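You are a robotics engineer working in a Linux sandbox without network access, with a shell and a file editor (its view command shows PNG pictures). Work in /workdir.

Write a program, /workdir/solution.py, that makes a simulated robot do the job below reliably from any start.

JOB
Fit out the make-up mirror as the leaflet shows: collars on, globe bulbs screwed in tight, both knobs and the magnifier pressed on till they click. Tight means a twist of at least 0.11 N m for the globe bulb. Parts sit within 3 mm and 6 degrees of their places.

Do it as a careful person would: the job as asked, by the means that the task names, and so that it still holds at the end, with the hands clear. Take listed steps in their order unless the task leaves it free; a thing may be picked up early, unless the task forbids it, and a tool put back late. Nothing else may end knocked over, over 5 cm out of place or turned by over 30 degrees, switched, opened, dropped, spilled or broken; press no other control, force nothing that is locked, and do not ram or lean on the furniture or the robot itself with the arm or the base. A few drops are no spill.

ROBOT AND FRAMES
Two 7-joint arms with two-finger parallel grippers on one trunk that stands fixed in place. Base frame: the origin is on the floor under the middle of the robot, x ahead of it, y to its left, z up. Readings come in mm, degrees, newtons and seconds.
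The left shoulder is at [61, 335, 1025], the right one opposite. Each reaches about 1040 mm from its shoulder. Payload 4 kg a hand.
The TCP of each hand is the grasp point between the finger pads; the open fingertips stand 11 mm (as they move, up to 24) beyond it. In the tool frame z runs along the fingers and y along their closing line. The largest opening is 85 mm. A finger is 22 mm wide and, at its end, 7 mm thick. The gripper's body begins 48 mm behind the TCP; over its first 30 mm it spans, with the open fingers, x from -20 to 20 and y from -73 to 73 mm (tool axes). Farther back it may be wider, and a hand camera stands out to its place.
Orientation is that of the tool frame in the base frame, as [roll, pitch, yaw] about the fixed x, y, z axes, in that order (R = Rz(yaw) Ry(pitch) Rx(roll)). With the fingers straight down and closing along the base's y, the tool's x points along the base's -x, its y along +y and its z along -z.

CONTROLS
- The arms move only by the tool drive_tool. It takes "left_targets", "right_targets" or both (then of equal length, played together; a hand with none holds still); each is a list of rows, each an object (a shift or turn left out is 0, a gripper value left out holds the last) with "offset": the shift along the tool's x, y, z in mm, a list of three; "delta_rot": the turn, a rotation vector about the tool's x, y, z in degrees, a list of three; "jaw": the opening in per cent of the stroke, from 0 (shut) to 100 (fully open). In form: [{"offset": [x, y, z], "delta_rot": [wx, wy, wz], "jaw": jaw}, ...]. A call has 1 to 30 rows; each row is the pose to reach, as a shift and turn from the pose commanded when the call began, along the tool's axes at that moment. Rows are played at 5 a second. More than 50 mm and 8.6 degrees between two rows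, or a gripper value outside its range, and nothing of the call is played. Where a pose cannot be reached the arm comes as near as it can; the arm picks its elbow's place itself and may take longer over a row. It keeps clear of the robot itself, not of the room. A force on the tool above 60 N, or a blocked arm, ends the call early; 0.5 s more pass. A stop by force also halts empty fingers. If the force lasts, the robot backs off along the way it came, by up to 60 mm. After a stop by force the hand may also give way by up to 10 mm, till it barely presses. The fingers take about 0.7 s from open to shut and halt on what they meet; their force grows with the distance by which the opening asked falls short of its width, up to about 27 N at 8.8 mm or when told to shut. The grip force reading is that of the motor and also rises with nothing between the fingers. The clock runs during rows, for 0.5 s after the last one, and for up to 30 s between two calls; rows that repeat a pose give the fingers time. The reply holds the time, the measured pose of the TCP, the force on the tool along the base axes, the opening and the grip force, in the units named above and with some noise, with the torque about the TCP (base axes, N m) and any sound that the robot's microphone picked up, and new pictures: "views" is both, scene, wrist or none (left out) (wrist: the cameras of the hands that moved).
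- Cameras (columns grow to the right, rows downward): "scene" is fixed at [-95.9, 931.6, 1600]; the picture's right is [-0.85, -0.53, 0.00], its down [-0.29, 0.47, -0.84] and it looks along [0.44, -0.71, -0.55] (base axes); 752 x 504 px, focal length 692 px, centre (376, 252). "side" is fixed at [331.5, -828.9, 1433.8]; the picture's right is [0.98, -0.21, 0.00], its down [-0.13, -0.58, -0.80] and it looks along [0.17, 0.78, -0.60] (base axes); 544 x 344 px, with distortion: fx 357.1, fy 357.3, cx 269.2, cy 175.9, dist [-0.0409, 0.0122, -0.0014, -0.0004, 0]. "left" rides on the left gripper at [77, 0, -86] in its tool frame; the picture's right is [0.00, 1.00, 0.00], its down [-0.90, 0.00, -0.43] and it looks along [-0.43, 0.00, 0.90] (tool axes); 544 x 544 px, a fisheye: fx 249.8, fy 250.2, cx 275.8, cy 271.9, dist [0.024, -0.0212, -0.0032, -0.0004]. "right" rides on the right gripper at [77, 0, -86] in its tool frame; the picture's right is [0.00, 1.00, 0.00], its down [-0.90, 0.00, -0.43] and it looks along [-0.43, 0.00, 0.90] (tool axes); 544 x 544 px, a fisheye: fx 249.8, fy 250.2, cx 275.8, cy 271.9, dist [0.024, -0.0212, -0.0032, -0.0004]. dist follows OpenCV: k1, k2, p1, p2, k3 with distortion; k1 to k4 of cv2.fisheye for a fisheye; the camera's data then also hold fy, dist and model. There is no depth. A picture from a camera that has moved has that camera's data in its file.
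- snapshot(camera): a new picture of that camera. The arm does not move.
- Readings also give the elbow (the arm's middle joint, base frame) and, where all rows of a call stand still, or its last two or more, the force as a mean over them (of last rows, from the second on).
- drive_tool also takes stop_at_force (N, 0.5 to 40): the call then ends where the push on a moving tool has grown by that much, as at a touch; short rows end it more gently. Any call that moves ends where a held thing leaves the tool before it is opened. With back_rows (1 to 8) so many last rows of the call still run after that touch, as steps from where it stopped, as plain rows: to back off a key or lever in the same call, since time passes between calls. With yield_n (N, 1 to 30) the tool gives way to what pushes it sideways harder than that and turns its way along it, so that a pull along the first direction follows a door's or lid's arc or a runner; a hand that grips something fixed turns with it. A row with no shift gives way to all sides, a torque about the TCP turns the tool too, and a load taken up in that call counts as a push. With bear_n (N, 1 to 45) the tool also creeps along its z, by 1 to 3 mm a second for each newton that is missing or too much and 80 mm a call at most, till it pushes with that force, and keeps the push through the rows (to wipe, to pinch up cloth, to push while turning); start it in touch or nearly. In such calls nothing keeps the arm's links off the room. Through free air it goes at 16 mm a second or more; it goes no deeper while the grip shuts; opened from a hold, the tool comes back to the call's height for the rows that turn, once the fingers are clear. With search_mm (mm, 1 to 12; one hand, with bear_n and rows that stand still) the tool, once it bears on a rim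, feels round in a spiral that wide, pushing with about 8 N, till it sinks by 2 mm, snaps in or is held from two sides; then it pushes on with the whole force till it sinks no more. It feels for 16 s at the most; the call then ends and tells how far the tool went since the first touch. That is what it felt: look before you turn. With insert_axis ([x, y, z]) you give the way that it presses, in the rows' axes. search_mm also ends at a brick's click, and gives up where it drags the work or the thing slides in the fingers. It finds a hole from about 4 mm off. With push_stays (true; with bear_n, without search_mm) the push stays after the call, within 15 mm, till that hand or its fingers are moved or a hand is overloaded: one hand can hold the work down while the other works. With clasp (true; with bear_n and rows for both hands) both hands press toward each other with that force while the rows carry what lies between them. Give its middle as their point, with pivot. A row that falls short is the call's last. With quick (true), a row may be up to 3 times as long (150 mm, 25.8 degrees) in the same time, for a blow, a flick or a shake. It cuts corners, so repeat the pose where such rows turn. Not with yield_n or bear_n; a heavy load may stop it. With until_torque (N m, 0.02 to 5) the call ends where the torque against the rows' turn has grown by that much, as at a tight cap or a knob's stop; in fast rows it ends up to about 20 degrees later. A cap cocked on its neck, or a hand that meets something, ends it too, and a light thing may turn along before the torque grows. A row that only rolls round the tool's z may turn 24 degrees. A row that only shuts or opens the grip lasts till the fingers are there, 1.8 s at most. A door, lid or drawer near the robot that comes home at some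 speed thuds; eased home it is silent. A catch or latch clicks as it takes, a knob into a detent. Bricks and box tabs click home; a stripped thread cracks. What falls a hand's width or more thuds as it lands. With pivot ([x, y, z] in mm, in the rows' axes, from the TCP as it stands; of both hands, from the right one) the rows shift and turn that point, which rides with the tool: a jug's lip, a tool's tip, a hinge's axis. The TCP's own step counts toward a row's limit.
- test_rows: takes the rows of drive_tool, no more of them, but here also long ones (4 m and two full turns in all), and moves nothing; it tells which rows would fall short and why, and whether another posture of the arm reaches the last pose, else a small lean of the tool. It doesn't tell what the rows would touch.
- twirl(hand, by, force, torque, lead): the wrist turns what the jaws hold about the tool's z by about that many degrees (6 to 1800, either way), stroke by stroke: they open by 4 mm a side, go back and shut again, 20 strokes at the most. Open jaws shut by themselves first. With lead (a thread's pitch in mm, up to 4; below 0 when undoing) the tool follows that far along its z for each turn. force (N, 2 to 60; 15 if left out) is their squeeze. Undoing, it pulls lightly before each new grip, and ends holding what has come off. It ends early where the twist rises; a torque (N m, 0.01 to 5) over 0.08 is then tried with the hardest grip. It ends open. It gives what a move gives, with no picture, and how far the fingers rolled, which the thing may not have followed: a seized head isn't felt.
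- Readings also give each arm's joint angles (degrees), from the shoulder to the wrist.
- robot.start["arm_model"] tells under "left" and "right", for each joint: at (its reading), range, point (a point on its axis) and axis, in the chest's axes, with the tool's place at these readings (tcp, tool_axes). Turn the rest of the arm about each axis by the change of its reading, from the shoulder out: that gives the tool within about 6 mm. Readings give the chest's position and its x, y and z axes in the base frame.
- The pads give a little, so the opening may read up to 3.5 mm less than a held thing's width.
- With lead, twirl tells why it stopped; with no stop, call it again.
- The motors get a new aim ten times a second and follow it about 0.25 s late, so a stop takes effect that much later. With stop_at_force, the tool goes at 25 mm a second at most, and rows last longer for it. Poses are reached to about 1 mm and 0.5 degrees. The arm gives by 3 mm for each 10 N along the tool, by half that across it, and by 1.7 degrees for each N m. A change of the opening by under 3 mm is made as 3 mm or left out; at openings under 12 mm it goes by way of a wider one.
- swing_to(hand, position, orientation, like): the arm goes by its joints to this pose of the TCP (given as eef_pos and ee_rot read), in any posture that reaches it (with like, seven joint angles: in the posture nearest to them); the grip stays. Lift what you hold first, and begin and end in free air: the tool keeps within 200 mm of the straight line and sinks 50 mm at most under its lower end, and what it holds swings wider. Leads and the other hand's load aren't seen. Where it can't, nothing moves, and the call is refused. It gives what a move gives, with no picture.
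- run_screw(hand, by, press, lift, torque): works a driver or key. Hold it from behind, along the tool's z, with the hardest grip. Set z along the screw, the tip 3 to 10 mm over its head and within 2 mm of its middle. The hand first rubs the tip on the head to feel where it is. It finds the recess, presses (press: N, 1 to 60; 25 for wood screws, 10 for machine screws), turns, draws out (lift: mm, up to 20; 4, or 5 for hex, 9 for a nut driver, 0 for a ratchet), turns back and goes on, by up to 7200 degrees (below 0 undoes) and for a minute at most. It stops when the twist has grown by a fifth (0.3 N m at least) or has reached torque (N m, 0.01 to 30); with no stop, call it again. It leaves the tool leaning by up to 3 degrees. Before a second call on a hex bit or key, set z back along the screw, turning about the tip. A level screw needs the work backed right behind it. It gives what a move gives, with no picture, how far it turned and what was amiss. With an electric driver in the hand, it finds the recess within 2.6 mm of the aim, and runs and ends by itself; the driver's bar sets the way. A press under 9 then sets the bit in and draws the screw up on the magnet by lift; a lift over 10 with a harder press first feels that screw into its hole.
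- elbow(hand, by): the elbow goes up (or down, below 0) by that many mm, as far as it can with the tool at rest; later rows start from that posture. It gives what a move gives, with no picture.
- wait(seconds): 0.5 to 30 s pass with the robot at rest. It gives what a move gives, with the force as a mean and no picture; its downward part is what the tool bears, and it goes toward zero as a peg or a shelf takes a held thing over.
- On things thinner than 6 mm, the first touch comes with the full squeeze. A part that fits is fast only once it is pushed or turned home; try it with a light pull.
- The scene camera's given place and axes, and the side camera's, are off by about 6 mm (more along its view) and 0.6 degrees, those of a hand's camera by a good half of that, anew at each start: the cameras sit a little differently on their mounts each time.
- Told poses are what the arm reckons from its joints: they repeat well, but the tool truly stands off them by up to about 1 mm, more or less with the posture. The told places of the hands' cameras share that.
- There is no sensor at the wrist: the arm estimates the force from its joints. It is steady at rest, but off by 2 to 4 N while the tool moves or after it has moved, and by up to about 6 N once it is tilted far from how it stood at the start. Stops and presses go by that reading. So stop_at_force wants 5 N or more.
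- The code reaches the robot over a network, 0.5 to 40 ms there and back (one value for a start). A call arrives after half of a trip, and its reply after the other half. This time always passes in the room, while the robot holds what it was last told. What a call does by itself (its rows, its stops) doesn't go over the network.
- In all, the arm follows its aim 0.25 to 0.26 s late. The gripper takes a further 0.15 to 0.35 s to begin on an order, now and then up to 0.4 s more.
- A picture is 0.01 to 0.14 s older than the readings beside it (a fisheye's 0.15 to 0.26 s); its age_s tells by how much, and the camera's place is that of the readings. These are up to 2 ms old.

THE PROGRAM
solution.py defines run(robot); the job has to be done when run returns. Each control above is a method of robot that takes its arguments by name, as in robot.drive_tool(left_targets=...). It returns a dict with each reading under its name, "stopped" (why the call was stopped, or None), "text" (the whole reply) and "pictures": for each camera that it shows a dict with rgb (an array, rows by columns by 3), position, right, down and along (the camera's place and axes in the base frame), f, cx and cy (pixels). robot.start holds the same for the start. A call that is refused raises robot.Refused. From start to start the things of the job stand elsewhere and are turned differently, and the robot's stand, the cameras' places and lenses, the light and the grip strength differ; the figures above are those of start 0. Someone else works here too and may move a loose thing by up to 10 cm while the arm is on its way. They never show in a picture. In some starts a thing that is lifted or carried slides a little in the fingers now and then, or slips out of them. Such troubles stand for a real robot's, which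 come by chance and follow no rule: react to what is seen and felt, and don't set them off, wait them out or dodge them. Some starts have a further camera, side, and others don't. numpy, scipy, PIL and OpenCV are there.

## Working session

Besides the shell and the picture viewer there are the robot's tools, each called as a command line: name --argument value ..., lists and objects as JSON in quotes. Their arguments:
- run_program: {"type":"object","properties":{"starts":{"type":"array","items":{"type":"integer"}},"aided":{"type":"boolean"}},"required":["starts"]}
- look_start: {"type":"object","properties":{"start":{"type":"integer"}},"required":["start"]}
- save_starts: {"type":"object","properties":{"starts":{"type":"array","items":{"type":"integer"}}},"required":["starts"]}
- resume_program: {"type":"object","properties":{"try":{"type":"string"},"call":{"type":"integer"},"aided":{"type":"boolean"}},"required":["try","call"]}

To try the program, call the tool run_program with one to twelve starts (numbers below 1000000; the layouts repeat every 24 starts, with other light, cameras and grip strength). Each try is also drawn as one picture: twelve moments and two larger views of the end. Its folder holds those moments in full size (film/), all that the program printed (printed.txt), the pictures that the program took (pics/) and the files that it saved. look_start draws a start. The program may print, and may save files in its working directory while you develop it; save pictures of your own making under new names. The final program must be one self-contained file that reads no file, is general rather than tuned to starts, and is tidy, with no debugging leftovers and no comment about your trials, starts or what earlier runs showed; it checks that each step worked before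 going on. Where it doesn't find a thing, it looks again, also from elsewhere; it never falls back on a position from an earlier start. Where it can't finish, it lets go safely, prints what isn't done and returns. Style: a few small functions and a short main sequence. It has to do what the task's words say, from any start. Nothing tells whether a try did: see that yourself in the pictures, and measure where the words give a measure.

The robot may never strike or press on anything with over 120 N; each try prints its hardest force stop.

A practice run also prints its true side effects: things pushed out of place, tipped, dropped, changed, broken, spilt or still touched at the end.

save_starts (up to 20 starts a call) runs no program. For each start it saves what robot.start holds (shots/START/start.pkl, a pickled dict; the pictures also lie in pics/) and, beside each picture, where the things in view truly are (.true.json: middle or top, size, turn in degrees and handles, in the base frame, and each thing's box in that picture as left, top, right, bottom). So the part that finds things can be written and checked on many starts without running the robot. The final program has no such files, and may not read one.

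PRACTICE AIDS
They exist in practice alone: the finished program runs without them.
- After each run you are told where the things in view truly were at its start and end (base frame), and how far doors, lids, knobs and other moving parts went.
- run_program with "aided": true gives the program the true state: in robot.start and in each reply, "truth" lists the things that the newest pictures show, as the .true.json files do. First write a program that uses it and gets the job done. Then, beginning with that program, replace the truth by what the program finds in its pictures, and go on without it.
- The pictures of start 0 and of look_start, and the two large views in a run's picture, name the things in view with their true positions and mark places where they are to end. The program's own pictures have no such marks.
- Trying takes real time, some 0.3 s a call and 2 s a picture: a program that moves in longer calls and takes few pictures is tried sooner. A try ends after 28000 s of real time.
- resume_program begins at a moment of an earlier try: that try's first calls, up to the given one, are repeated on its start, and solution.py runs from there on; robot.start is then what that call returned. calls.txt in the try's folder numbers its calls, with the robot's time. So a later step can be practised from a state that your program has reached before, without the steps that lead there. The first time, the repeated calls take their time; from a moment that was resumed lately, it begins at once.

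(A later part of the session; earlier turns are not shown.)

```bash
cd /workdir; cat src/p1_see.py
```

```text
"""Fits out the make-up mirror: magnifier, knobs, collars, then bulbs. Lengths are in mm, angles in degrees."""
import re
from contextlib import suppress
from dataclasses import dataclass, replace
from itertools import product

import cv2
import numpy as np
from scipy.ndimage import maximum_filter1d
from scipy.optimize import least_squares
from scipy.spatial.transform import Rotation

UP = np.array([0.0, 0.0, 1.0])
RANDOM = np.random.default_rng(0)

# Heights above the floor.
TABLE, MAT, TRAY, FRAME = 800, 805, 825, 833
# Where the parts' centres belong, from the mirror's middle: x to its top, y to its left, z above the floor.
SOCKETS = [(x, y) for y in (118, -118) for x in (95, 20, -55)]
PLACES = {
    'magnifier': [(-98, 0, 843)],
    'knob': [(-100, -62, 842), (-100, 62, 842)],
    'collar': [(x, y, 839.5) for x, y in SOCKETS],
    'bulb': [(x, y, 879) for x, y in SOCKETS],
}
# The sockets, the spindles and the magnifier's ring, by their tops and radii.
FIXTURES = [((x, y, 849), 11) for x, y in SOCKETS] + [((-100, -62, 846), 4), ((-100, 62, 846), 4), ((-98, 0, 840), 31)]
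# Radius and half height of the parts. A bulb's centre is that of its globe; its axis points away from its base.
SIZES = {'magnifier': (26, 10), 'knob': (11.5, 8.5), 'collar': (18, 6.5), 'bulb': (20, 20)}
# A bulb as a chain of balls (place on the axis, radius), and the rings that show on its stem.
BALLS = np.array([(0, 20.2), (-21, 10.4), (-31, 6.5), (-34, 6.5), (-37, 6.5)])
STEM = np.array([(-41.5, 6.2), (-27.5, 6.5), (-27, 8.5), (-17, 11.2)])
# The visible edges of the other things, as cylinders (radius, from, to) along the axis.
EDGES = {
    'socket': [(10.8, -8, 7)],
    'magnifier': [(22.8, 10, 10), (26.2, -8, 9.5)],
    'knob': [(8.25, 8.7, 8.7), (11.5, -8.5, 7)],
    'collar': [(11, 6.5, 6.5), (17.2, 3.8, 6.2), (17.9, -6.5, 5)],
}
# The least evidence on which a thing is believed to be there.
SURE = {'socket': 0.4, 'magnifier': 0.3, 'knob': 0.38, 'collar': 0.3, 'bulb': 0.3}
# How far above its place a part rests when it misses its way in, and the force that takes it home.
FITS = {'magnifier': (7, 28), 'knob': (11, 22), 'collar': (16, 7), 'bulb': (7, 6)}
CLICKING = 'magnifier', 'knob'
# How much higher than a tight bulb one stands that is just set in, its sinking each turn, and one stroke of the hand.
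THREAD, PITCH, STROKE = 7, 2.8, 80
# Spots from which the whole table round the mirror is seen.
SPOTS = [(x, y, 820) for y in (0, 140, -140, 280, -280, 420, -420, 550, -550) for x in (-85, 45, 160)
         if x < 160 or abs(y) > 215]


class Trouble(Exception):
    """A step did not work as it should."""


@dataclass(eq=False)
class Thing:
    kind: str
    centre: np.ndarray
    axis: np.ndarray
    score: float = 0.0


@dataclass(eq=False)
class Place:
    """A spot on the mirror, whether its part is on it, and whether that part is home: clicked, seated or tight."""
    kind: str
    spot: tuple
    filled: bool = False
    home: bool = False
    turned: float = 0.0

    def part(self, mirror):
        rise = max(THREAD - PITCH * self.turned / 360, 0) if self.kind == 'bulb' else 0
        return Thing(self.kind, on_mirror(mirror, self.spot) + rise * UP, UP)


# ---------------------------------------------------------------- geometry

def dot(a, b):
    return np.einsum('...i,...i', a, b)


def length(v):
    return np.sqrt(dot(v, v))


def unit(v):
    return v / (length(v)[..., None] + 1e-9)


def angle(a, b):
    return np.degrees(np.arccos(np.clip(dot(unit(a), unit(b)), -1, 1)))


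def bearing(v):
    return np.degrees(np.arctan2(v[..., 1], v[..., 0]))


def turn(vector):
    return Rotation.from_rotvec(vector, degrees=True).as_matrix()


def turn_vector(rotation):
    return Rotation.from_matrix(rotation).as_rotvec(degrees=True)


def swing(start, end):
    """The rotation vector of the shortest turn from one direction to another."""
    return unit(np.cross(start, end)) * angle(start, end)


def posture(heading, tilt):
    """Tool axes for fingers that point down and, by tilt, toward a heading, with the camera in front."""
    return turn(np.multiply.outer(heading, UP)) @ turn(np.multiply.outer(tilt, (0, -1, 0))) @ np.diag([1, -1, -1])


def short_of(position, rotation):
    """A hand position somewhat short of another, from which the camera sees past the fingers to their goal."""
    return position - 45 * unit(rotation[:, 0] * (1, 1, 0))


def on_mirror(pose, points):
    """Takes points from the mirror's frame to the base frame; its pose is x, y and its turn."""
    return np.asarray(points, float) @ turn(pose[2] * UP).T + (pose[0], pose[1], 0)


def from_mirror(pose, points):
    return (points - (pose[0], pose[1], 0)) @ turn(pose[2] * UP)


def grid_around(spot, reach, step):
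    steps = np.arange(-reach, reach + 1, step)
    return np.stack(np.meshgrid(spot[0] + steps, spot[1] + steps, 0.0, indexing='ij'), -1)[:, :, 0]


def fingertip(opening):
    """How far the fingertips stand beyond the TCP."""
    return 11 + 0.94 * (np.sqrt(57.15 ** 2 - (opening / 2 - 4.8) ** 2) - 43)


def hand_boxes(opening):
    """The hand as the surface points of boxes in the tool frame: fingers and palm, then camera and wrist."""
    y, z = opening / 2, fingertip(opening)
    finger = [(11, y, y + 7.5, z - 38, z), (14, y, y + 14, z - 42, z - 28), (14, y, y + 22, z - 48, z - 35),
              (20, y - 8, y + 32, z - 65, z - 43), (20, 15, 72, -100, -60)]
    boxes = [((-x, x), (side * a, side * b), (c, d)) for x, a, b, c, d in finger for side in (1, -1)]
    boxes += [((-30, 30), (-38, 38), (-105, -62)), ((-54, -32), (-17, 17), (-121, -85)),
              ((40, 98), (-13, 13), (-116, -85)), ((0, 81), (-45, 45), (-171, -138)),
              ((-38, 38), (-30, 30), (-200, -104)), ((-44, 44), (-36, 36), (-350, -200))]
    grids = [np.stack(np.meshgrid(*[np.linspace(a, b, int(abs(b - a) / (5 - box[2][1] / 12)) + 2) for a, b in box]), -1)
             for box in boxes]
    return [grid[np.isclose(grid[..., None], box).any((-1, -2))] for grid, box in zip(grids, boxes)]


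# ---------------------------------------------------------------- seeing

class View:
    """A picture of a hand's fisheye camera: its tints, its roughness and its edges, where the hand is not in the way."""

    def __init__(self, picture, mount, position, rotation, opening):
        self.picture, self.rgb = picture, picture['rgb'].astype(np.float32)
        self.correct(mount)
        middle = round(picture['cx']), round(picture['cy'])
        self.free = cv2.circle(np.zeros(self.rgb.shape[:2], np.float32), middle, 255, 1, -1)
        for box in hand_boxes(opening)[:11]:
            pixels = self.pixel(position + box @ rotation.T).round().astype(np.int32)
            cv2.fillConvexPoly(self.free, cv2.convexHull(pixels), 0)
        self.free = cv2.erode(self.free, None)
        smooth = cv2.GaussianBlur(np.sqrt(self.rgb + 10), None, 0.7)
        gx, gy = (cv2.Scharr(smooth, -1, *order) / 32 for order in ((1, 0), (0, 1)))
        a, b = dot(gx, gx) - dot(gy, gy), 2 * dot(gx, gy)
        strongest = cv2.dilate(np.hypot(a, b), None) + 0.03
        self.sharp = np.dstack([a / strongest, b / strongest, np.ones_like(a)]) * self.free[..., None]
        self.blurred = cv2.GaussianBlur(self.sharp, None, 1.5)
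        grey = 2 * np.log(smooth).mean(2)
        self.tint = 2 * np.log(smooth) - grey[..., None]
        self.rough = np.tanh(20 * cv2.GaussianBlur(abs(grey - cv2.GaussianBlur(grey, None, 2)), None, 1))

    def correct(self, mount):
        """Moves the told camera by a shift and a turn in its own axes."""
        u, _, v = np.linalg.svd(np.stack([self.picture[name] for name in ('right', 'down', 'along')], 1))
        self.eye = self.picture['position'] + u @ v @ mount[:3]
        self.axes = u @ v @ turn(mount[3:])

    def pixel(self, points):
        lens, local = self.picture, (points - self.eye) @ self.axes
        radius = length(local[..., :2]) + 1e-9
        theta = np.minimum(np.arctan2(radius, local[..., 2]), 1.4)
        scale = theta * np.polyval([*lens['dist'][::-1], 1], theta ** 2) / radius
        return local[..., :2] * scale[..., None] * (lens['f'], lens['fy']) + (lens['cx'], lens['cy'])


def sample(image, pixels):
    return cv2.remap(image, pixels.astype(np.float32), None, cv2.INTER_LINEAR)


def circle(normal, toward):
    """The radial and tangent directions of points on circles round these normals."""
    side = unit(np.cross(normal, toward + (0.01, 0.02, 0)))
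    front, phi = np.cross(side, normal), np.linspace(0, 2 * np.pi, 24, endpoint=False)[:, None] + 0.13
    return np.cos(phi) * front + np.sin(phi) * side, np.cos(phi) * side - np.sin(phi) * front


def outline(shape, centres, axes, eye):
    """Points on the edges that an eye sees of a shape at many poses, with their tangents and weights."""
    centres, axes = centres[:, None], axes[:, None]
    sight = eye - centres
    if shape == 'bulb':
        radial, tangents = circle(unit(sight), axes)
        return centres + BALLS[0, 1] * unit(radial + 20 * sight / dot(sight, sight)[..., None]), tangents, 1
    radial, tangents = circle(axes, sight)
    if shape in EDGES:
        rims = [radius * radial + axes * np.where(
                    (dot(radial, sight) > radius) == (dot(axes, sight) > high), low, high)[..., None]
                for radius, low, high in EDGES[shape]]
        return centres + np.hstack(rims), np.hstack([tangents] * len(rims)), 1
    along = np.linspace(-41, -18, 24)[:, None]
    flanks = along * axes + np.interp(along, *STEM.T) * np.resize((1, -1), (24, 1)) * unit(np.cross(axes, sight))
    points = np.hstack([height * axes + radius * radial for height, radius in STEM] + [flanks])
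    facing, rays = dot(radial - axes / 2, sight) > 0, unit(points - sight)
    shown = np.hstack([facing] * len(STEM) + [np.ones_like(facing)])
    behind_globe = (length(np.cross(rays, sight)) < 20) & (dot(points, rays) > 0)
    return centres + points, np.hstack([tangents] * len(STEM) + [axes + 0 * flanks]), shown & ~behind_globe


def evidence(views, shape, centres, axes, sharp=True):
    """For each pose, how well the pictures' edges follow the shape's: about 0.5 if well, below 0 if not at all."""
    scores = []
    for view in views:
        points, tangents, weights = outline(shape, centres, axes, view.eye)
        pixels = view.pixel(points)
        tx, ty = np.moveaxis(unit(view.pixel(points + tangents) - pixels), -1, 0)
        a, b, free = np.moveaxis(sample(view.sharp if sharp else view.blurred, pixels), -1, 0)
        scores.append((weights * (a * (ty * ty - tx * tx) - 2 * b * tx * ty - 0.15 * free)).mean(1))
    return np.mean(scores, 0)


def refine(views, thing, shift, lean):
    """The best fitting pose near that of the thing; shift and lean tell how far off that may be."""
    scale = np.r_[np.broadcast_to(shift, 3), np.full(3, np.radians(lean))]
    mean, spread = np.zeros(6), np.eye(6)
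    for step in range(12):
        tries = mean + RANDOM.standard_normal((240, 6)) @ spread
        centres, axes = thing.centre + (tries * scale)[:, :3], unit(thing.axis + (tries * scale)[:, 3:])
        scores = evidence(views, thing.kind, centres, axes, sharp=step > 2) - 0.002 * dot(tries, tries)
        best = tries[np.argsort(-scores)[:24]]
        spread = np.linalg.cholesky((best - mean).T @ (best - mean) / len(best) + 1e-6 * np.eye(6)).T
        mean = best.mean(0)
    centre, axis = thing.centre + (mean * scale)[:3], unit(thing.axis + (mean * scale)[3:])
    return Thing(thing.kind, centre, axis, evidence(views, thing.kind, centre[None], axis[None])[0])


def locate_mirror(view, marks):
    """The mirror's rough pose, at which the picture shows the most of its marks (kind and spot on the mirror)."""
    grid = grid_around((680, 0), 330, 3)
    maps = {(kind, z): np.array([evidence([view], kind, row + z * UP, UP + 0 * row, sharp=False) for row in grid])
            for kind, z in {(kind, spot[2]) for kind, spot in marks}}
    maps = {key: cv2.dilate(scores, None) for key, scores in maps.items()}
    best, pose = -np.inf, None
    for yaw in range(-40, 41):
        shifts = [(on_mirror((0, 0, yaw), spot)[:2] / 3).round().astype(int) for _, spot in marks]
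        fit = np.mean([np.roll(maps[kind, spot[2]], -shift, (0, 1)) for (kind, spot), shift in zip(marks, shifts)], 0)
        if fit.max() > best:
            best, pose = fit.max(), np.r_[grid.reshape(-1, 3)[fit.argmax(), :2], yaw]
    return pose


def register(views, marks, pose, mount, leeway):
    """The mirror's pose and the error of the camera's mount as the marks show them, and how many marks agree.

    The leeway tells how far the shift and turn of the mirror, and those of the mount, may be off.
    """
    def errors(x):
        for view in views:
            view.correct(x[3:])
        misses = [view.pixel(on_mirror(x, spot)) - pixel for view, spot, pixel in seen]
        return np.r_[np.ravel(misses), (x - start) / np.repeat(leeway, (2, 1, 3, 3))]

    best = start = np.r_[pose, mount]
    for shift in np.arange(leeway[0], 1, -3):
        fits = [(view, spot, refine([view], Thing(kind, on_mirror(best, spot), UP), (shift, shift, 0), 0))
                for view in views for kind, spot in marks]
        seen = [(view, spot, view.pixel(fit.centre)) for view, spot, fit in fits if fit.score > 0.7 * SURE[fit.kind]]
        best = least_squares(errors, best, loss='cauchy', f_scale=shift / 2).x
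    return best[:3], best[3:], sum(length(errors(best)[:-9].reshape(-1, 2)) < 1.5)
```

```bash
cd /workdir; cat src/p2_find.py src/p3_plan.py
```

```text
def ground(pose, points):
    """The height of the mirror, tray, mat or table at these points."""
    x, y, _ = np.moveaxis(from_mirror(pose, points), -1, 0)
    tops = {FRAME: (abs(x) < 135) & (abs(y) < 150), TRAY: (abs(x + 40) < 93) & (abs(y + 270) < 62),
            MAT: (abs(x + 2) < 156) & (abs(y) < 400)}
    return np.select(list(tops.values()), list(tops), TABLE)


def inner(view, image, centres, radius):
    """The mean of an image on a ring round each of some centres."""
    radial = circle(unit(view.eye - centres[0]), UP)[0][::3]
    return sample(image, view.pixel(centres[:, None] + radius * radial)).mean(1)


def is_real(views, thing):
    """Whether a fit is good and above the table. A globe also has to be smooth."""
    if thing.kind == 'bulb' and np.mean([inner(view, view.rough, thing.centre[None], 9) for view in views]) > 0.5:
        return False
    return thing.score > SURE[thing.kind] and thing.centre[2] > TABLE + SIZES[thing.kind][1] - 3


def find(views, kind, pose, spot, reach):
    """All things of a kind within reach of a spot."""
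    grid = grid_around(spot, reach, 2.5)
    inside = length((grid - spot)[..., :2]) <= reach
    points = grid[inside] + (np.maximum(ground(pose, grid[inside]), MAT - 2) + SIZES[kind][1])[:, None] * UP
    guesses = []
    for rise in (0, 12, 28) if kind == 'bulb' else (0, 12):
        scores = np.zeros(inside.shape, np.float32)
        scores[inside] = evidence(views, kind, points + rise * UP, UP + 0 * points, sharp=False)
        peaks = ((scores == cv2.dilate(scores, np.ones((7, 7)))) & (scores > 0.03))[inside]
        guesses += [Thing(kind, p + rise * UP, UP, s) for p, s in zip(points[peaks], scores[inside][peaks])]
    fits = [refine(views, guess, (2, 2, 4), 12) for guess in sorted(guesses, key=lambda g: -g.score)[:18]]
    return [fit for fit in fits if is_real(views, fit)]


def stem_scores(view, globe, axes):
    """How well each axis suits a bulb: its stem has edges and the globe's tint, and its base is rough."""
    pale = np.exp(-(length(view.tint - inner(view, view.tint, globe[None], 10)) / 0.12) ** 2)
    tinted = np.mean([inner(view, pale, globe + along * axes, 0.75 * radius) for along, radius in BALLS[1:]], 0)
    return 3 * evidence([view], 'stem', globe + 0 * axes, axes) + tinted + inner(view, pale * view.rough, globe - 34 * axes, 3)


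def with_axis(views, thing, pose):
    """The thing with its axis settled: upright if it nearly is, and for a lying bulb as its stem shows."""
    if thing.kind != 'bulb':
        return replace(thing, axis=UP) if angle(thing.axis, UP) < 5 else thing
    if thing.centre[2] > max(ground(pose, thing.centre) + 25, TRAY + 20):
        return replace(thing, axis=UP)
    axis = np.zeros(3)
    for spread, count in ((1, 1), (0.05, 60)):
        axes = unit(RANDOM.normal(axis, spread, (4000, 3)))
        axes = axes[(thing.centre - 42 * axes)[:, 2] > ground(pose, thing.centre - 42 * axes) - 6]
        scores = sum(stem_scores(view, thing.centre, axes) for view in views)
        axis = unit(axes[np.argsort(-scores)[:count]].mean(0))
    return replace(thing, axis=axis)


def distinct(things):
    """The best of the things that overlap each other."""
    kept = []
    for thing in sorted(things, key=lambda t: -t.score):
        if all(length((thing.centre - other.centre)[:2]) > 20 for other in kept):
            kept.append(thing)
    return kept


# ---------------------------------------------------------------- planning

@dataclass
class Grip:
    """A way to hold a part: the hand's tilt against its axis, its width there and its centre in the tool frame."""
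    tilt: float
    width: float
    centre: np.ndarray
    cost: float
    roll: float = 0.0

    def rotation(self, heading):
        return posture(heading, self.tilt) @ turn(self.roll * UP)

    @property
    def axis(self):
        return UP @ self.rotation(0)

    @property
    def opening(self):
        return self.width + 12


def rim_grips(kind):
    """Grips on a flat part's rim, with the fingertips' lowest corners at some depth under its top."""
    (radius, half), grips = SIZES[kind], []
    for tilt, depth in product(range(10, 60, 5), (11, 9, 7)):
        corner = 11 * min(1, tilt / 45)
        sunk = depth - half - (11 - corner) * np.sin(np.radians(tilt))
        centre = (-corner, 0, fingertip(2 * radius)) + sunk * (posture(0, tilt).T @ UP)
        grips.append(Grip(tilt, 2 * radius, centre, (11 - depth) / 3 + (tilt / 40) ** 2))
    return grips


def presses(kind):
    """Ways to set the shut fingers on the middle of a flat part's top."""
    return [Grip(tilt, 0, (-11, 0, fingertip(0)) - SIZES[kind][1] * (posture(0, tilt).T @ UP), (tilt / 20) ** 2)
            for tilt in range(10, 60, 5)]


def globe_grips(least, most):
    return [Grip(tilt, 40, (fingertip(40) - depth) * UP, (tilt / 45) ** 2 + (9 - depth) / 2)
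            for tilt in range(least, most + 1, 5) for depth in (9, 5)]


def turning_grips():
    """Grips for screwing a bulb in: the more upright the hand, the less the arm has to swing."""
    return [replace(grip, cost=6 * grip.cost) for grip in globe_grips(0, 45)]


def gap_grips():
    """Grips for a bulb that lies in a narrow gap: on its two ends, across its base, or askew on its globe."""
    ways = [(62, 12, 90, 0), (13, 40, 0, 0), (62, 12, 90, 6), (62, 12, 90, -6), (40, 0, 22, 0), (40, 0, -22, 0),
            (60, 11, 78, 0), (60, 11, 102, 0)]
    grips = []
    for tilt, (rank, (width, along, roll, aside)) in product((-90, -78, 78, 90), enumerate(ways)):
        grip = Grip(tilt, width, (aside, 0, fingertip(width) - 5), 9 + rank, roll)
        grips.append(replace(grip, centre=grip.centre + along * grip.axis))
    return grips


def body_points(kind, centre, axis):
    """Points on a part's surface."""
    if kind == 'bulb':
        rays = unit(np.array([ray for ray in product((-1, 0, 1), repeat=3) if any(ray)]))
        return np.vstack([centre + along * axis + radius * rays for along, radius in BALLS])
    radius, half = SIZES[kind]
    return np.vstack([centre - half * axis + share * radius * circle(axis, axis)[0] for share in (0.5, 1)])


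class Relief:
    """A height map of all that the hand has to keep off, once with a narrow and once with a wide margin."""

    def __init__(self, pose, things):
        grid = grid_around(pose, 700, 2)
        self.corner = grid[0, 0, :2]
        x, y, _ = np.moveaxis(from_mirror(pose, grid), -1, 0)
        leaflet = np.where(abs(y) < 215, np.minimum(MAT + 1.8 * (x - 145), 1080), 0)
        top = np.max([ground(pose, grid), leaflet, np.where(abs(y) > 620, 920, 0)], 0)
        knolls = [(on_mirror(pose, spot), radius, 0) for spot, radius in FIXTURES]
        for thing in things:
            if thing.kind == 'bulb':
                knolls += [(thing.centre + along * thing.axis, radius, 1) for along, radius in BALLS]
            else:
                radius, half = SIZES[thing.kind]
                knolls.append((thing.centre + (half + radius * length(thing.axis[:2])) * UP, radius, 0))
        for centre, radius, dome in knolls:
            window = tuple(slice(max(k - 17, 0), max(k + 17, 0)) for k in self.cell(centre))
            inside = radius ** 2 - length((grid[window] - centre)[..., :2]) ** 2
            top[window] = np.maximum(top[window], (inside > 0) * (centre[2] + dome * np.sqrt(abs(inside))))
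        self.maps = [cv2.dilate(top, cv2.getStructuringElement(cv2.MORPH_ELLIPSE, (n, n))) for n in (3, 9)]

    def cell(self, points):
        return np.clip(((points[..., :2] - self.corner) / 2).round().astype(int), 0, 700)

    def floor(self, spot):
        """The height of the bare table or mat round a spot, or None if there is anything else."""
        around = spot + np.vstack([radius * circle(UP, UP)[0] for radius in (15, 30, 45)])
        heights = self.maps[0][tuple(self.cell(around).T)]
        return heights[0] if heights.max() == heights.min() <= MAT else None

    def gaps(self, positions, rotations, points):
        """The least height of tool points over the narrow and the wide map, for each of many hand poses."""
        placed = positions[:, None] + points @ np.swapaxes(rotations, 1, 2)
        i, j = np.moveaxis(self.cell(placed), -1, 0)
        lowered = placed[..., 2] - 0.03 * np.maximum(-points[:, 2], 0)
        return [(lowered - top[i, j]).min(1) for top in self.maps]


def strain(shoulder, positions, rotations):
    """How awkward hand poses are for an arm with its elbow up; infinite where they are out of its reach."""
    wrist = positions - 309.5 * rotations[..., 2] - shoulder
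    span, lifted = length(wrist), length(wrist + 60 * UP)
    crook = np.degrees(np.arccos(np.clip((314 ** 2 + span ** 2 - 421 ** 2) / (628 * span), -1, 1)))
    m = np.swapaxes(posture(bearing(wrist), 180 - angle(wrist, UP) - crook), 1, 2) @ rotations
    bend = angle(m[..., 2], UP)
    twist = np.degrees(np.arctan2(m[:, 1, 0] - m[:, 0, 1], m[:, 0, 0] + m[:, 1, 1]))
    cost = (twist / 70) ** 2 + (bend / 100) ** 4 + np.maximum(lifted - 670, 0) / 25
    return np.where((lifted < 722) & (span > 300) & (bend < 100) & (abs(twist) < 125), cost, np.inf)


def best_pose(shoulder, relief, thing, grip, sweep=0):
    """The cost and hand pose of the best heading for a grip on a thing, with room to turn by sweep to each side."""
    rotations = turn(swing(UP, thing.axis)) @ grip.rotation(np.arange(0, 360, 10))
    positions = thing.centre - rotations @ grip.centre
    cost = strain(shoulder, positions, rotations)
    near = np.isfinite(cost)
    points = np.vstack(hand_boxes(grip.opening) + hand_boxes(grip.width)[:2])
    narrow, wide = relief.gaps(positions[near], rotations[near], points)
    cost[near] += np.where(narrow > 0.8, np.clip(-wide / 3, 0, 2), np.inf)
    cost = maximum_filter1d(cost, 1 + 2 * (sweep // 10), mode='wrap')
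    k = cost.argmin()
    return cost[k], (positions[k], rotations[k])


def plan_move(shoulder, relief, thing, goal, grips, sweep):
    """The best grip for taking a thing to a goal, with the hand's poses at both ends, or None."""
    best, plan = np.inf, None
    for grip in sorted(grips, key=lambda g: g.cost):
        if grip.cost < best:
            pick_cost, pick = best_pose(shoulder, relief, thing, grip, sweep)
            put_cost, put = best_pose(shoulder, relief, goal, grip, sweep) if pick_cost < best else (np.inf, None)
            if grip.cost + pick_cost + put_cost < best:
                best, plan = grip.cost + pick_cost + put_cost, (grip, pick, put)
    return plan
```

```bash
cd /workdir; cat src/p4_arm.py src/p5_job.py
```

```text
# ---------------------------------------------------------------- moving

class Arm:
    def __init__(self, robot, side):
        self.robot, self.side = robot, side
        self.sign = 1 if side == 'left' else -1
        self.shoulder = np.array([61, 335 * self.sign, 1025])
        self.mount = np.zeros(6)
        self.parked, self.clicks = False, 0
        self.read(robot.start)

    def read(self, reply):
        self.position = np.array(reply[f'{self.side}_eef_pos'], float)
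        self.rotation = Rotation.from_euler('xyz', reply[f'{self.side}_ee_rot'], degrees=True).as_matrix()
        self.width, self.joints = reply[f'{self.side}_width'], reply[f'{self.side}_joint angles']
        self.clicks += bool(re.search('heard.*(snap|click)', reply['text']))
        return reply['stopped']

    def call(self, control, **arguments):
        """Runs one of the robot's controls. Returns why it stopped early, if it did."""
        self.parked = False
        try:
            return self.read(control(**arguments))
        except self.robot.Refused as refusal:
            raise Trouble(refusal) from None

    def drive(self, rows, **options):
        return self.call(self.robot.drive_tool, **{f'{self.side}_targets': rows}, **options)

    def jaw(self, opening):
        self.drive([{'jaw': min(opening / 0.85, 100)}])

    def line(self, start, end, step=45):
        """Poses along a straight line. The hand leans over directly and rolls the way round that the wrist allows."""
        ends = []
        for position, rotation in (start, end):
            lean, ahead = swing(-UP, rotation[:, 2]), bearing(position - self.shoulder)
            yaw = bearing(turn(-lean) @ rotation[:, 0])
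            ends.append(np.r_[position, lean, ahead + (yaw - ahead + 180) % 360 - 180])
        change = ends[1] - ends[0]
        count = int(max(length(change[:3]) / step, length(change[3:]) / 7)) + 1
        return [(x[:3], turn(x[3:6]) @ posture(x[6], 0)) for x in np.linspace(*ends, count + 1)[1:]]

    def follow(self, poses, **options):
        for k in range(0, len(poses), 22):
            rows = [{'offset': ((position - self.position) @ self.rotation).tolist(),
                     'delta_rot': turn_vector(self.rotation.T @ rotation).tolist()}
                    for position, rotation in poses[k:k + 22]]
            stopped = self.drive(rows, **options)
            if stopped:
                return stopped

    def miss(self, position, rotation):
        """How far the hand is from a pose, in mm or degrees."""
        return max(length(position - self.position), length(turn_vector(self.rotation.T @ rotation)))

    def go(self, position, rotation=None, within=5):
        """A straight move through free air, which has to arrive."""
        goal = position, self.rotation if rotation is None else rotation
        for near in (0.4, within, within):
            if self.miss(*goal) > near and self.follow(self.line((self.position, self.rotation), goal) + [goal]):
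                raise Trouble(f'the {self.side} hand met something')
        if self.miss(*goal) > max(within, 3):
            raise Trouble(f'the {self.side} hand did not reach its pose')

    def lower(self, depth, force):
        """Goes gently down, until the hand meets the force. Tells whether it did."""
        poses = [(self.position - share * depth * UP, self.rotation) for share in np.linspace(0.05, 1, 20)]
        return bool(self.follow(poses, stop_at_force=force))

    def take(self, position, rotation):
        """Comes down to a pose with open fingers, and shuts them."""
        self.go(position + 25 * UP, rotation, within=1.2)
        if self.lower(self.position[2] - position[2], 10) and self.position[2] > position[2] + 2:
            raise Trouble('the fingers met something on their way down')
        self.jaw(0)

    def let_go(self):
        self.jaw(self.width + 12)
        self.go(self.position + 45 * UP)

    def cross(self, relief, position, rotation, load=None):
        """Goes up and across to above a pose, as low as the hand and its load clear everything."""
        points = np.vstack(hand_boxes(self.width) + ([] if load is None else [load]))
        for height in max(self.position[2], position[2]) + np.arange(0, 200, 4):
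            start, end = np.r_[self.position[:2], height], np.r_[position[:2], height]
            poses = self.line((start, self.rotation), (end, rotation), step=8)
            if relief.gaps(*map(np.array, zip(*poses)), points)[1].min() > (15 if load is None else 4):
                break
        self.go(start)
        self.go(end, rotation)

    def travel(self, relief, position, rotation, load=None, within=5):
        self.cross(relief, position, rotation, load)
        self.go(position, rotation, within)

    def park(self):
        """Swings the empty hand to its own side, with the arm in its easiest posture."""
        if not self.parked:
            if self.position[2] < 990:
                self.go(np.r_[self.position[:2] - 50 * unit(self.position - self.shoulder)[:2], 1000], within=30)
            self.call(self.robot.swing_to, hand=self.side, position=[450, 430 * self.sign, 1030],
                      orientation=[180, -15, 0], like=[-17, 10, 0, 105, 0, 50, 17 * self.sign])
            self.parked = True

    def look(self):
        self.drive([{}])
        picture = self.robot.snapshot(camera=self.side)['pictures'][self.side]
        return View(picture, self.mount, self.position, self.rotation, self.width)

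    def viewpoint(self, spot, aside=0, roll=0, dip=0):
        """A hand pose from which the camera sees a spot, dip degrees from the fingers' direction."""
        for tilt in range(15, 65, 5):
            rotation = posture(bearing(spot - self.shoulder), tilt) @ turn(roll * UP)
            position = spot - rotation @ (230 * turn((0, -dip, 0)) @ UP + (77, aside, -86))
            position[2] = max(position[2], 935)
            if strain(self.shoulder, position[None], rotation[None])[0] < np.inf:
                break
        return position, rotation


# ---------------------------------------------------------------- keeping track

class Bench:
    """What is known of the mirror and the parts, and the looking that keeps it up to date."""

    def __init__(self, robot):
        self.arms = self.left, self.right = Arm(robot, 'left'), Arm(robot, 'right')
        self.places = [Place(kind, spot) for kind, spots in PLACES.items() for spot in spots]
        self.mirror, self.loose, self.unseen = None, [], list(SPOTS)

    def parts(self, kind):
        return [thing for thing in self.loose if thing.kind == kind]

    def relief(self, without=None):
        things = self.loose + [place.part(self.mirror) for place in self.places if place.filled]
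        return Relief(self.mirror, [t for t in things if not without or length(t.centre - without.centre) > 10])

    def marks(self):
        """The topmost thing at each spot of the mirror, to see its pose by."""
        tops = {spot: ('socket', (*spot, FRAME + 8)) for spot in SOCKETS}
        tops.update({place.spot[:2]: (place.kind, place.spot) for place in self.places if place.home})
        return list(tops.values())

    def use(self, arm):
        """Gets the other arm out of the way, and this one out of a twisted posture."""
        self.arms[arm is self.left].park()
        if abs(arm.joints[2]) > 70 or abs(arm.joints[4]) > 110:
            arm.park()

    def find_mirror(self):
        """Finds the mirror and, on its marks, the true mounts of both hand cameras."""
        for x, y in ((500, 0), (500, 200), (500, -150), (380, 0), (620, 0)):
            self.use(self.left)
            self.left.park()
            self.left.go(np.array([x, y, 1050]), posture(-15, 30), within=30)
            self.mirror = locate_mirror(self.left.look(), self.marks())
            if self.calibrate(self.right) and self.calibrate(self.left):
                return
        raise Trouble('the mirror was not found')

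    def overview(self, arm, roll=0):
        """A picture of the whole mirror."""
        self.use(arm)
        arm.jaw(85)
        arm.travel(self.relief(), *arm.viewpoint(on_mirror(self.mirror, (20, 0, 845)), 0, roll, 13), within=30)
        return arm.look()

    def calibrate(self, arm):
        views = [self.overview(arm, roll * arm.sign) for roll in (70, 0, -70)]
        mirror, mount, count = register(views, self.marks(), self.mirror, arm.mount, (8, 8, 12, 1))
        if count >= 10:
            self.mirror, arm.mount = mirror, mount
        return count >= 10

    def track(self, arm, view):
        """Follows any small shift of the mirror in a picture. Returns how many marks were seen."""
        self.mirror, _, count = register([view], self.marks(), self.mirror, arm.mount, (2, 0.5, 0.01, 0.001))
        return count

    def inspect(self, arm, place):
        """Checks that the mirror has stayed, and that a flat part which has not clicked sits at its place."""
        view = self.overview(arm)
        if self.track(arm, view) < 3:
            raise Trouble('the mirror is not where it was')
        if not place.home and place.kind != 'bulb':
            seen = refine([view], place.part(self.mirror), (0.4, 0.4, 2), 0)
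            place.filled = seen.score > 0.7 * SURE[place.kind] and self.sits(seen, place)
            if not place.filled:
                raise Trouble(f'the {place.kind} is not at its place')

    def sits(self, thing, place):
        off = thing.centre - place.part(self.mirror).centre
        return thing.kind == place.kind and length(off[:2]) < 3 and abs(off[2]) < 3.5 and angle(thing.axis, UP) < 10

    def is_loose(self, thing):
        """False for what is only a fitted part, or a bare socket that looks like a knob."""
        near = [place for place in self.places if length((place.part(self.mirror).centre - thing.centre)[:2]) < 20]
        return not near or any(place.kind == thing.kind and not place.filled for place in near)

    def scan(self, spot, reach=125):
        """Looks at a spot from two sides and renews what is known of the parts round it."""
        arm = self.left if spot[1] > 0 else self.right
        self.use(arm)
        arm.jaw(85)
        views = []
        for pose in sorted((arm.viewpoint(spot, aside) for aside in (-60, 60)), key=lambda p: arm.miss(*p)):
            arm.travel(self.relief(), *pose, within=30)
            views.append(arm.look())
        found = [thing for kind in SIZES for thing in find(views, kind, self.mirror, spot, reach)]
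        found = [with_axis(views, thing, self.mirror) for thing in distinct(found)]
        for place in self.places:
            place.filled = place.filled or any(self.sits(thing, place) for thing in found)
        found = [thing for thing in found if self.is_loose(thing)]
        self.loose = found + [old for old in self.loose if length((old.centre - spot)[:2]) > reach - 15
                              and all(length(old.centre - new.centre) > 20 for new in found)]

    def search(self, kind):
        """Looks over the table, the likeliest spots first, until all parts of a kind that are needed are known."""
        likeliest = np.array([-30, -340 if kind == 'bulb' else 320, 820])
        self.unseen.sort(key=lambda spot: length(spot - likeliest))
        while self.unseen and len(self.parts(kind)) < sum(p.kind == kind and not p.filled for p in self.places):
            self.scan(on_mirror(self.mirror, self.unseen.pop(0)))
        if not self.parts(kind):
            raise Trouble(f'no loose {kind} was found')


# ---------------------------------------------------------------- the job

@dataclass
class Move:
    """The plan for taking a thing to a goal: by which arm and grip, from which hand pose to which."""
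    thing: Thing
    goal: Thing
    arm: Arm
    grip: Grip
    pick: tuple
    put: tuple

    def load(self):
        return body_points(self.thing.kind, self.grip.centre, self.grip.axis)

    def holds(self):
        return abs(self.arm.width - self.grip.width) < 4

    def check_grip(self):
        if not self.holds():
            raise Trouble(f'the {self.thing.kind} is not in the fingers')


class Job(Bench):
    carrying = None

    def plan(self, thing, goal, grips, sweep=0):
        relief = self.relief(thing)
        for arm in sorted(self.arms, key=lambda a: length(thing.centre - a.shoulder)):
            plan = plan_move(arm.shoulder, relief, thing, goal, grips, sweep)
            if plan:
                return Move(thing, goal, arm, *plan)

    def route(self, thing, goal):
        if thing.kind != 'bulb':
            return self.plan(thing, goal, rim_grips(thing.kind))
        return self.plan(thing, goal, globe_grips(-65, 65)) or self.detour(thing, goal)

    def detour(self, bulb, goal):
        """A move that lays a bulb on a free spot, turned so that it can be taken to its goal from there."""
        relief = self.relief(bulb)
        grips = [grip for grip in globe_grips(-130, 130) + gap_grips()
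                 if best_pose(self.right.shoulder, relief, bulb, grip)[0] < np.inf]
        for heading, y, x in product((0, 45, -45, 90, -90), (-480, -290, -530, -365), (60, 110, 10, -40)):
            spot = on_mirror(self.mirror, (x, y, 0))
            floor = relief.floor(spot)
            if grips and floor:
                lying = Thing('bulb', spot + (floor + 20.7) * UP, -posture(heading, -77)[:, 2])
                move = self.plan(bulb, lying, grips)
                if move and self.plan(lying, goal, globe_grips(40, 60)):
                    return move

    def choose(self, goal):
        """The move of a freshly seen part toward a goal. Lying bulbs go first, while there is most room."""
        for attempt in range(6):
            self.search(goal.kind)
            parts = sorted(self.parts(goal.kind),
                           key=lambda t: (t.kind == 'bulb' and t.axis[2] > 0.9, length(t.centre - goal.centre)))
            part = next((thing for thing in parts if self.route(thing, goal)), parts[attempt % len(parts)])
            self.scan(part.centre)
            for thing in self.parts(goal.kind):
                move = length(thing.centre - part.centre) < 20 and self.route(thing, goal)
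                if move:
                    return move
        raise Trouble(f'no {goal.kind} lies where it can be gripped')

    def pick(self, move):
        """Takes hold of a loose thing, after a last look to see that it is still there."""
        arm, thing, (position, rotation) = move.arm, move.thing, move.pick
        self.use(arm)
        arm.jaw(move.grip.opening)
        arm.travel(self.relief(), position + 45 * UP, rotation)
        seen = refine([arm.look()], thing, (1.5, 1.5, 0), 0)
        if seen.score < SURE[thing.kind] * 0.6 or length(seen.centre - thing.centre) > 3:
            raise Trouble(f'the {thing.kind} is no longer where it was')
        arm.take(position, rotation)
        move.check_grip()
        self.loose.remove(thing)
        self.carrying = move

    def set_down(self, move, pose, lying):
        """Puts the held thing down with the hand at this pose, and notes how it then lies."""
        move.arm.travel(self.relief(), pose[0] + 15 * UP, pose[1], move.load())
        move.arm.lower(17, 6)
        self.carrying = None
        self.loose.append(lying)
        move.arm.let_go()

    def line_up(self, move, place, height):
        """Sees the held part and its place in one picture, and brings the part upright to this height over it."""
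        arm, grip, (position, rotation) = move.arm, move.grip, move.put
        arm.cross(self.relief(), short_of(position + height * UP, rotation), rotation, move.load())
        view = arm.look()
        self.track(arm, view)
        move.check_grip()
        held = Thing(place.kind, arm.position + arm.rotation @ grip.centre, arm.rotation @ grip.axis)
        seen = refine([view], held, (2, 2, 0.3), 6)
        if place.kind != 'bulb' and seen.score > SURE[place.kind] * 0.6:
            held = seen if angle(seen.axis, UP) > 6 else replace(seen, axis=UP)
        level = turn(swing(held.axis, UP))
        position = place.part(self.mirror).centre + height * UP - level @ (held.centre - arm.position)
        arm.travel(self.relief(), position, level @ arm.rotation, move.load(), within=1.2)

    def insert(self, move, place):
        """Lowers the held part into its place, feeling for the way in if need be, and pushes it home."""
        arm, (rim, force) = move.arm, FITS[place.kind]
        for _ in range(3):
            self.line_up(move, place, rim + 4)
            seat, clicks = arm.position - (rim + 4) * UP, arm.clicks
            arm.lower(rim + 6, 6)
            if arm.position[2] > seat[2] + 0.35 * rim:
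                arm.drive([{}] * 10, bear_n=9, search_mm=5, insert_axis=(-UP @ arm.rotation).tolist())
            move.check_grip()
            off = arm.position - seat
            if -5 < off[2] < 0.4 * rim and length(off[:2]) < 9 and arm.lower(5 + force, force):
                self.carrying, place.filled, place.turned = None, True, 0
                place.home = arm.clicks > clicks and place.kind in CLICKING
                return arm.let_go()
            arm.go(arm.position + 30 * UP)
        raise Trouble(f'the {place.kind} did not go in')

    def put_on(self, place):
        goal = place.part(self.mirror)
        move = self.choose(goal)
        self.pick(move)
        if move.goal is not goal:
            return self.set_down(move, move.put, move.goal)
        self.insert(move, place)
        self.inspect(move.arm, place)

    def press(self, place):
        """Presses with shut fingers on a part that has not clicked yet."""
        part = place.part(self.mirror)
        move = self.plan(part, part, presses(place.kind))
        if not move:
            raise Trouble(f'there is no room to press the {place.kind}')
        arm, clicks, (position, rotation) = move.arm, move.arm.clicks, move.put
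        self.use(arm)
        arm.jaw(0)
        arm.travel(self.relief(), position + 10 * UP, rotation, within=1.2)
        firm = arm.lower(45, 35)
        place.home = arm.clicks > clicks or (firm and abs(arm.position[2] - position[2]) < 4)
        arm.let_go()
        self.inspect(arm, place)

    def tighten(self, place):
        """Screws a bulb in by strokes round its own axis, until it is down and stops the hand twice in a row."""
        bulb = place.part(self.mirror)
        move = self.plan(bulb, bulb, turning_grips(), sweep=STROKE // 2)
        if not move:
            raise Trouble('there is no room to turn a bulb')
        arm, grip, (position, middle) = move.arm, move.grip, move.put

        def pose(progress):
            rotation = turn((STROKE / 2 - progress) * UP) @ middle
            return place.part(self.mirror).centre - rotation @ grip.centre, rotation

        self.use(arm)
        arm.jaw(grip.opening)
        arm.travel(self.relief(), short_of(position + 45 * UP, middle), middle)
        self.track(arm, arm.look())
        arm.travel(self.relief(), pose(0)[0] + 35 * UP, pose(0)[1])
        arm.take(*pose(0))
        stalls = 0
        for _ in range(25):
            place.filled = move.holds()
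            move.check_grip()
            before = arm.rotation
            stopped = arm.follow([pose(p) for p in np.linspace(0, STROKE, 15)[1:]], until_torque=0.45)
            stroke = length(turn_vector(before.T @ arm.rotation))
            place.turned += stroke
            stalls = stalls + 1 if stopped and stroke < 25 else 0
            place.home = stalls >= 2 and place.turned > 0.85 * 360 * THREAD / PITCH
            if place.home or stalls > 4:
                break
            arm.jaw(grip.opening)
            arm.follow([pose(p) for p in np.linspace(stroke, 0, int(stroke / 7) + 2)[1:]])
            arm.go(*pose(0))
            arm.jaw(0)
        arm.let_go()
        self.inspect(arm, place)

    def free_hands(self):
        """Puts back what is still held and takes the hands away."""
        move = self.carrying
        if move:
            move.arm.jaw(0)
            if move.arm.width > 8:
                self.set_down(move, move.pick, move.thing)
        self.carrying = None
        for arm in self.arms:
            if not arm.parked:
                arm.let_go()

    def recover(self, place):
        """After a mishap: frees the hands, then looks afresh at the mirror and at where the hands were."""
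        spots = [np.r_[arm.position[:2], 825] for arm in self.arms if not arm.parked]
        self.free_hands()
        self.unseen = list(SPOTS)
        if not self.calibrate(self.right if place.kind == 'bulb' else self.left):
            self.find_mirror()
        for spot in spots + [place.part(self.mirror).centre]:
            self.scan(spot)

    def complete(self, place):
        """Works on a place until its part is home."""
        mishap = None
        for _ in range(10):
            try:
                if mishap:
                    self.recover(place)
                mishap = None
                if not place.filled:
                    self.put_on(place)
                if place.kind == 'collar':
                    place.home = place.filled
                elif place.filled and not place.home:
                    (self.press if place.kind in CLICKING else self.tighten)(place)
                if place.home:
                    return
            except Trouble as trouble:
                mishap = trouble
        raise mishap or Trouble(f'a {place.kind} does not go home')


def run(robot):
    job = Job(robot)
    try:
        job.find_mirror()
        for place in job.places:
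            job.complete(place)
    except Trouble as trouble:
        print(f'Stopped: {trouble}. Not done:', ', '.join(place.kind for place in job.places if not place.home))
        with suppress(Trouble):
            job.free_hands()
    for arm in job.arms:
        with suppress(Trouble):
            arm.park()
```

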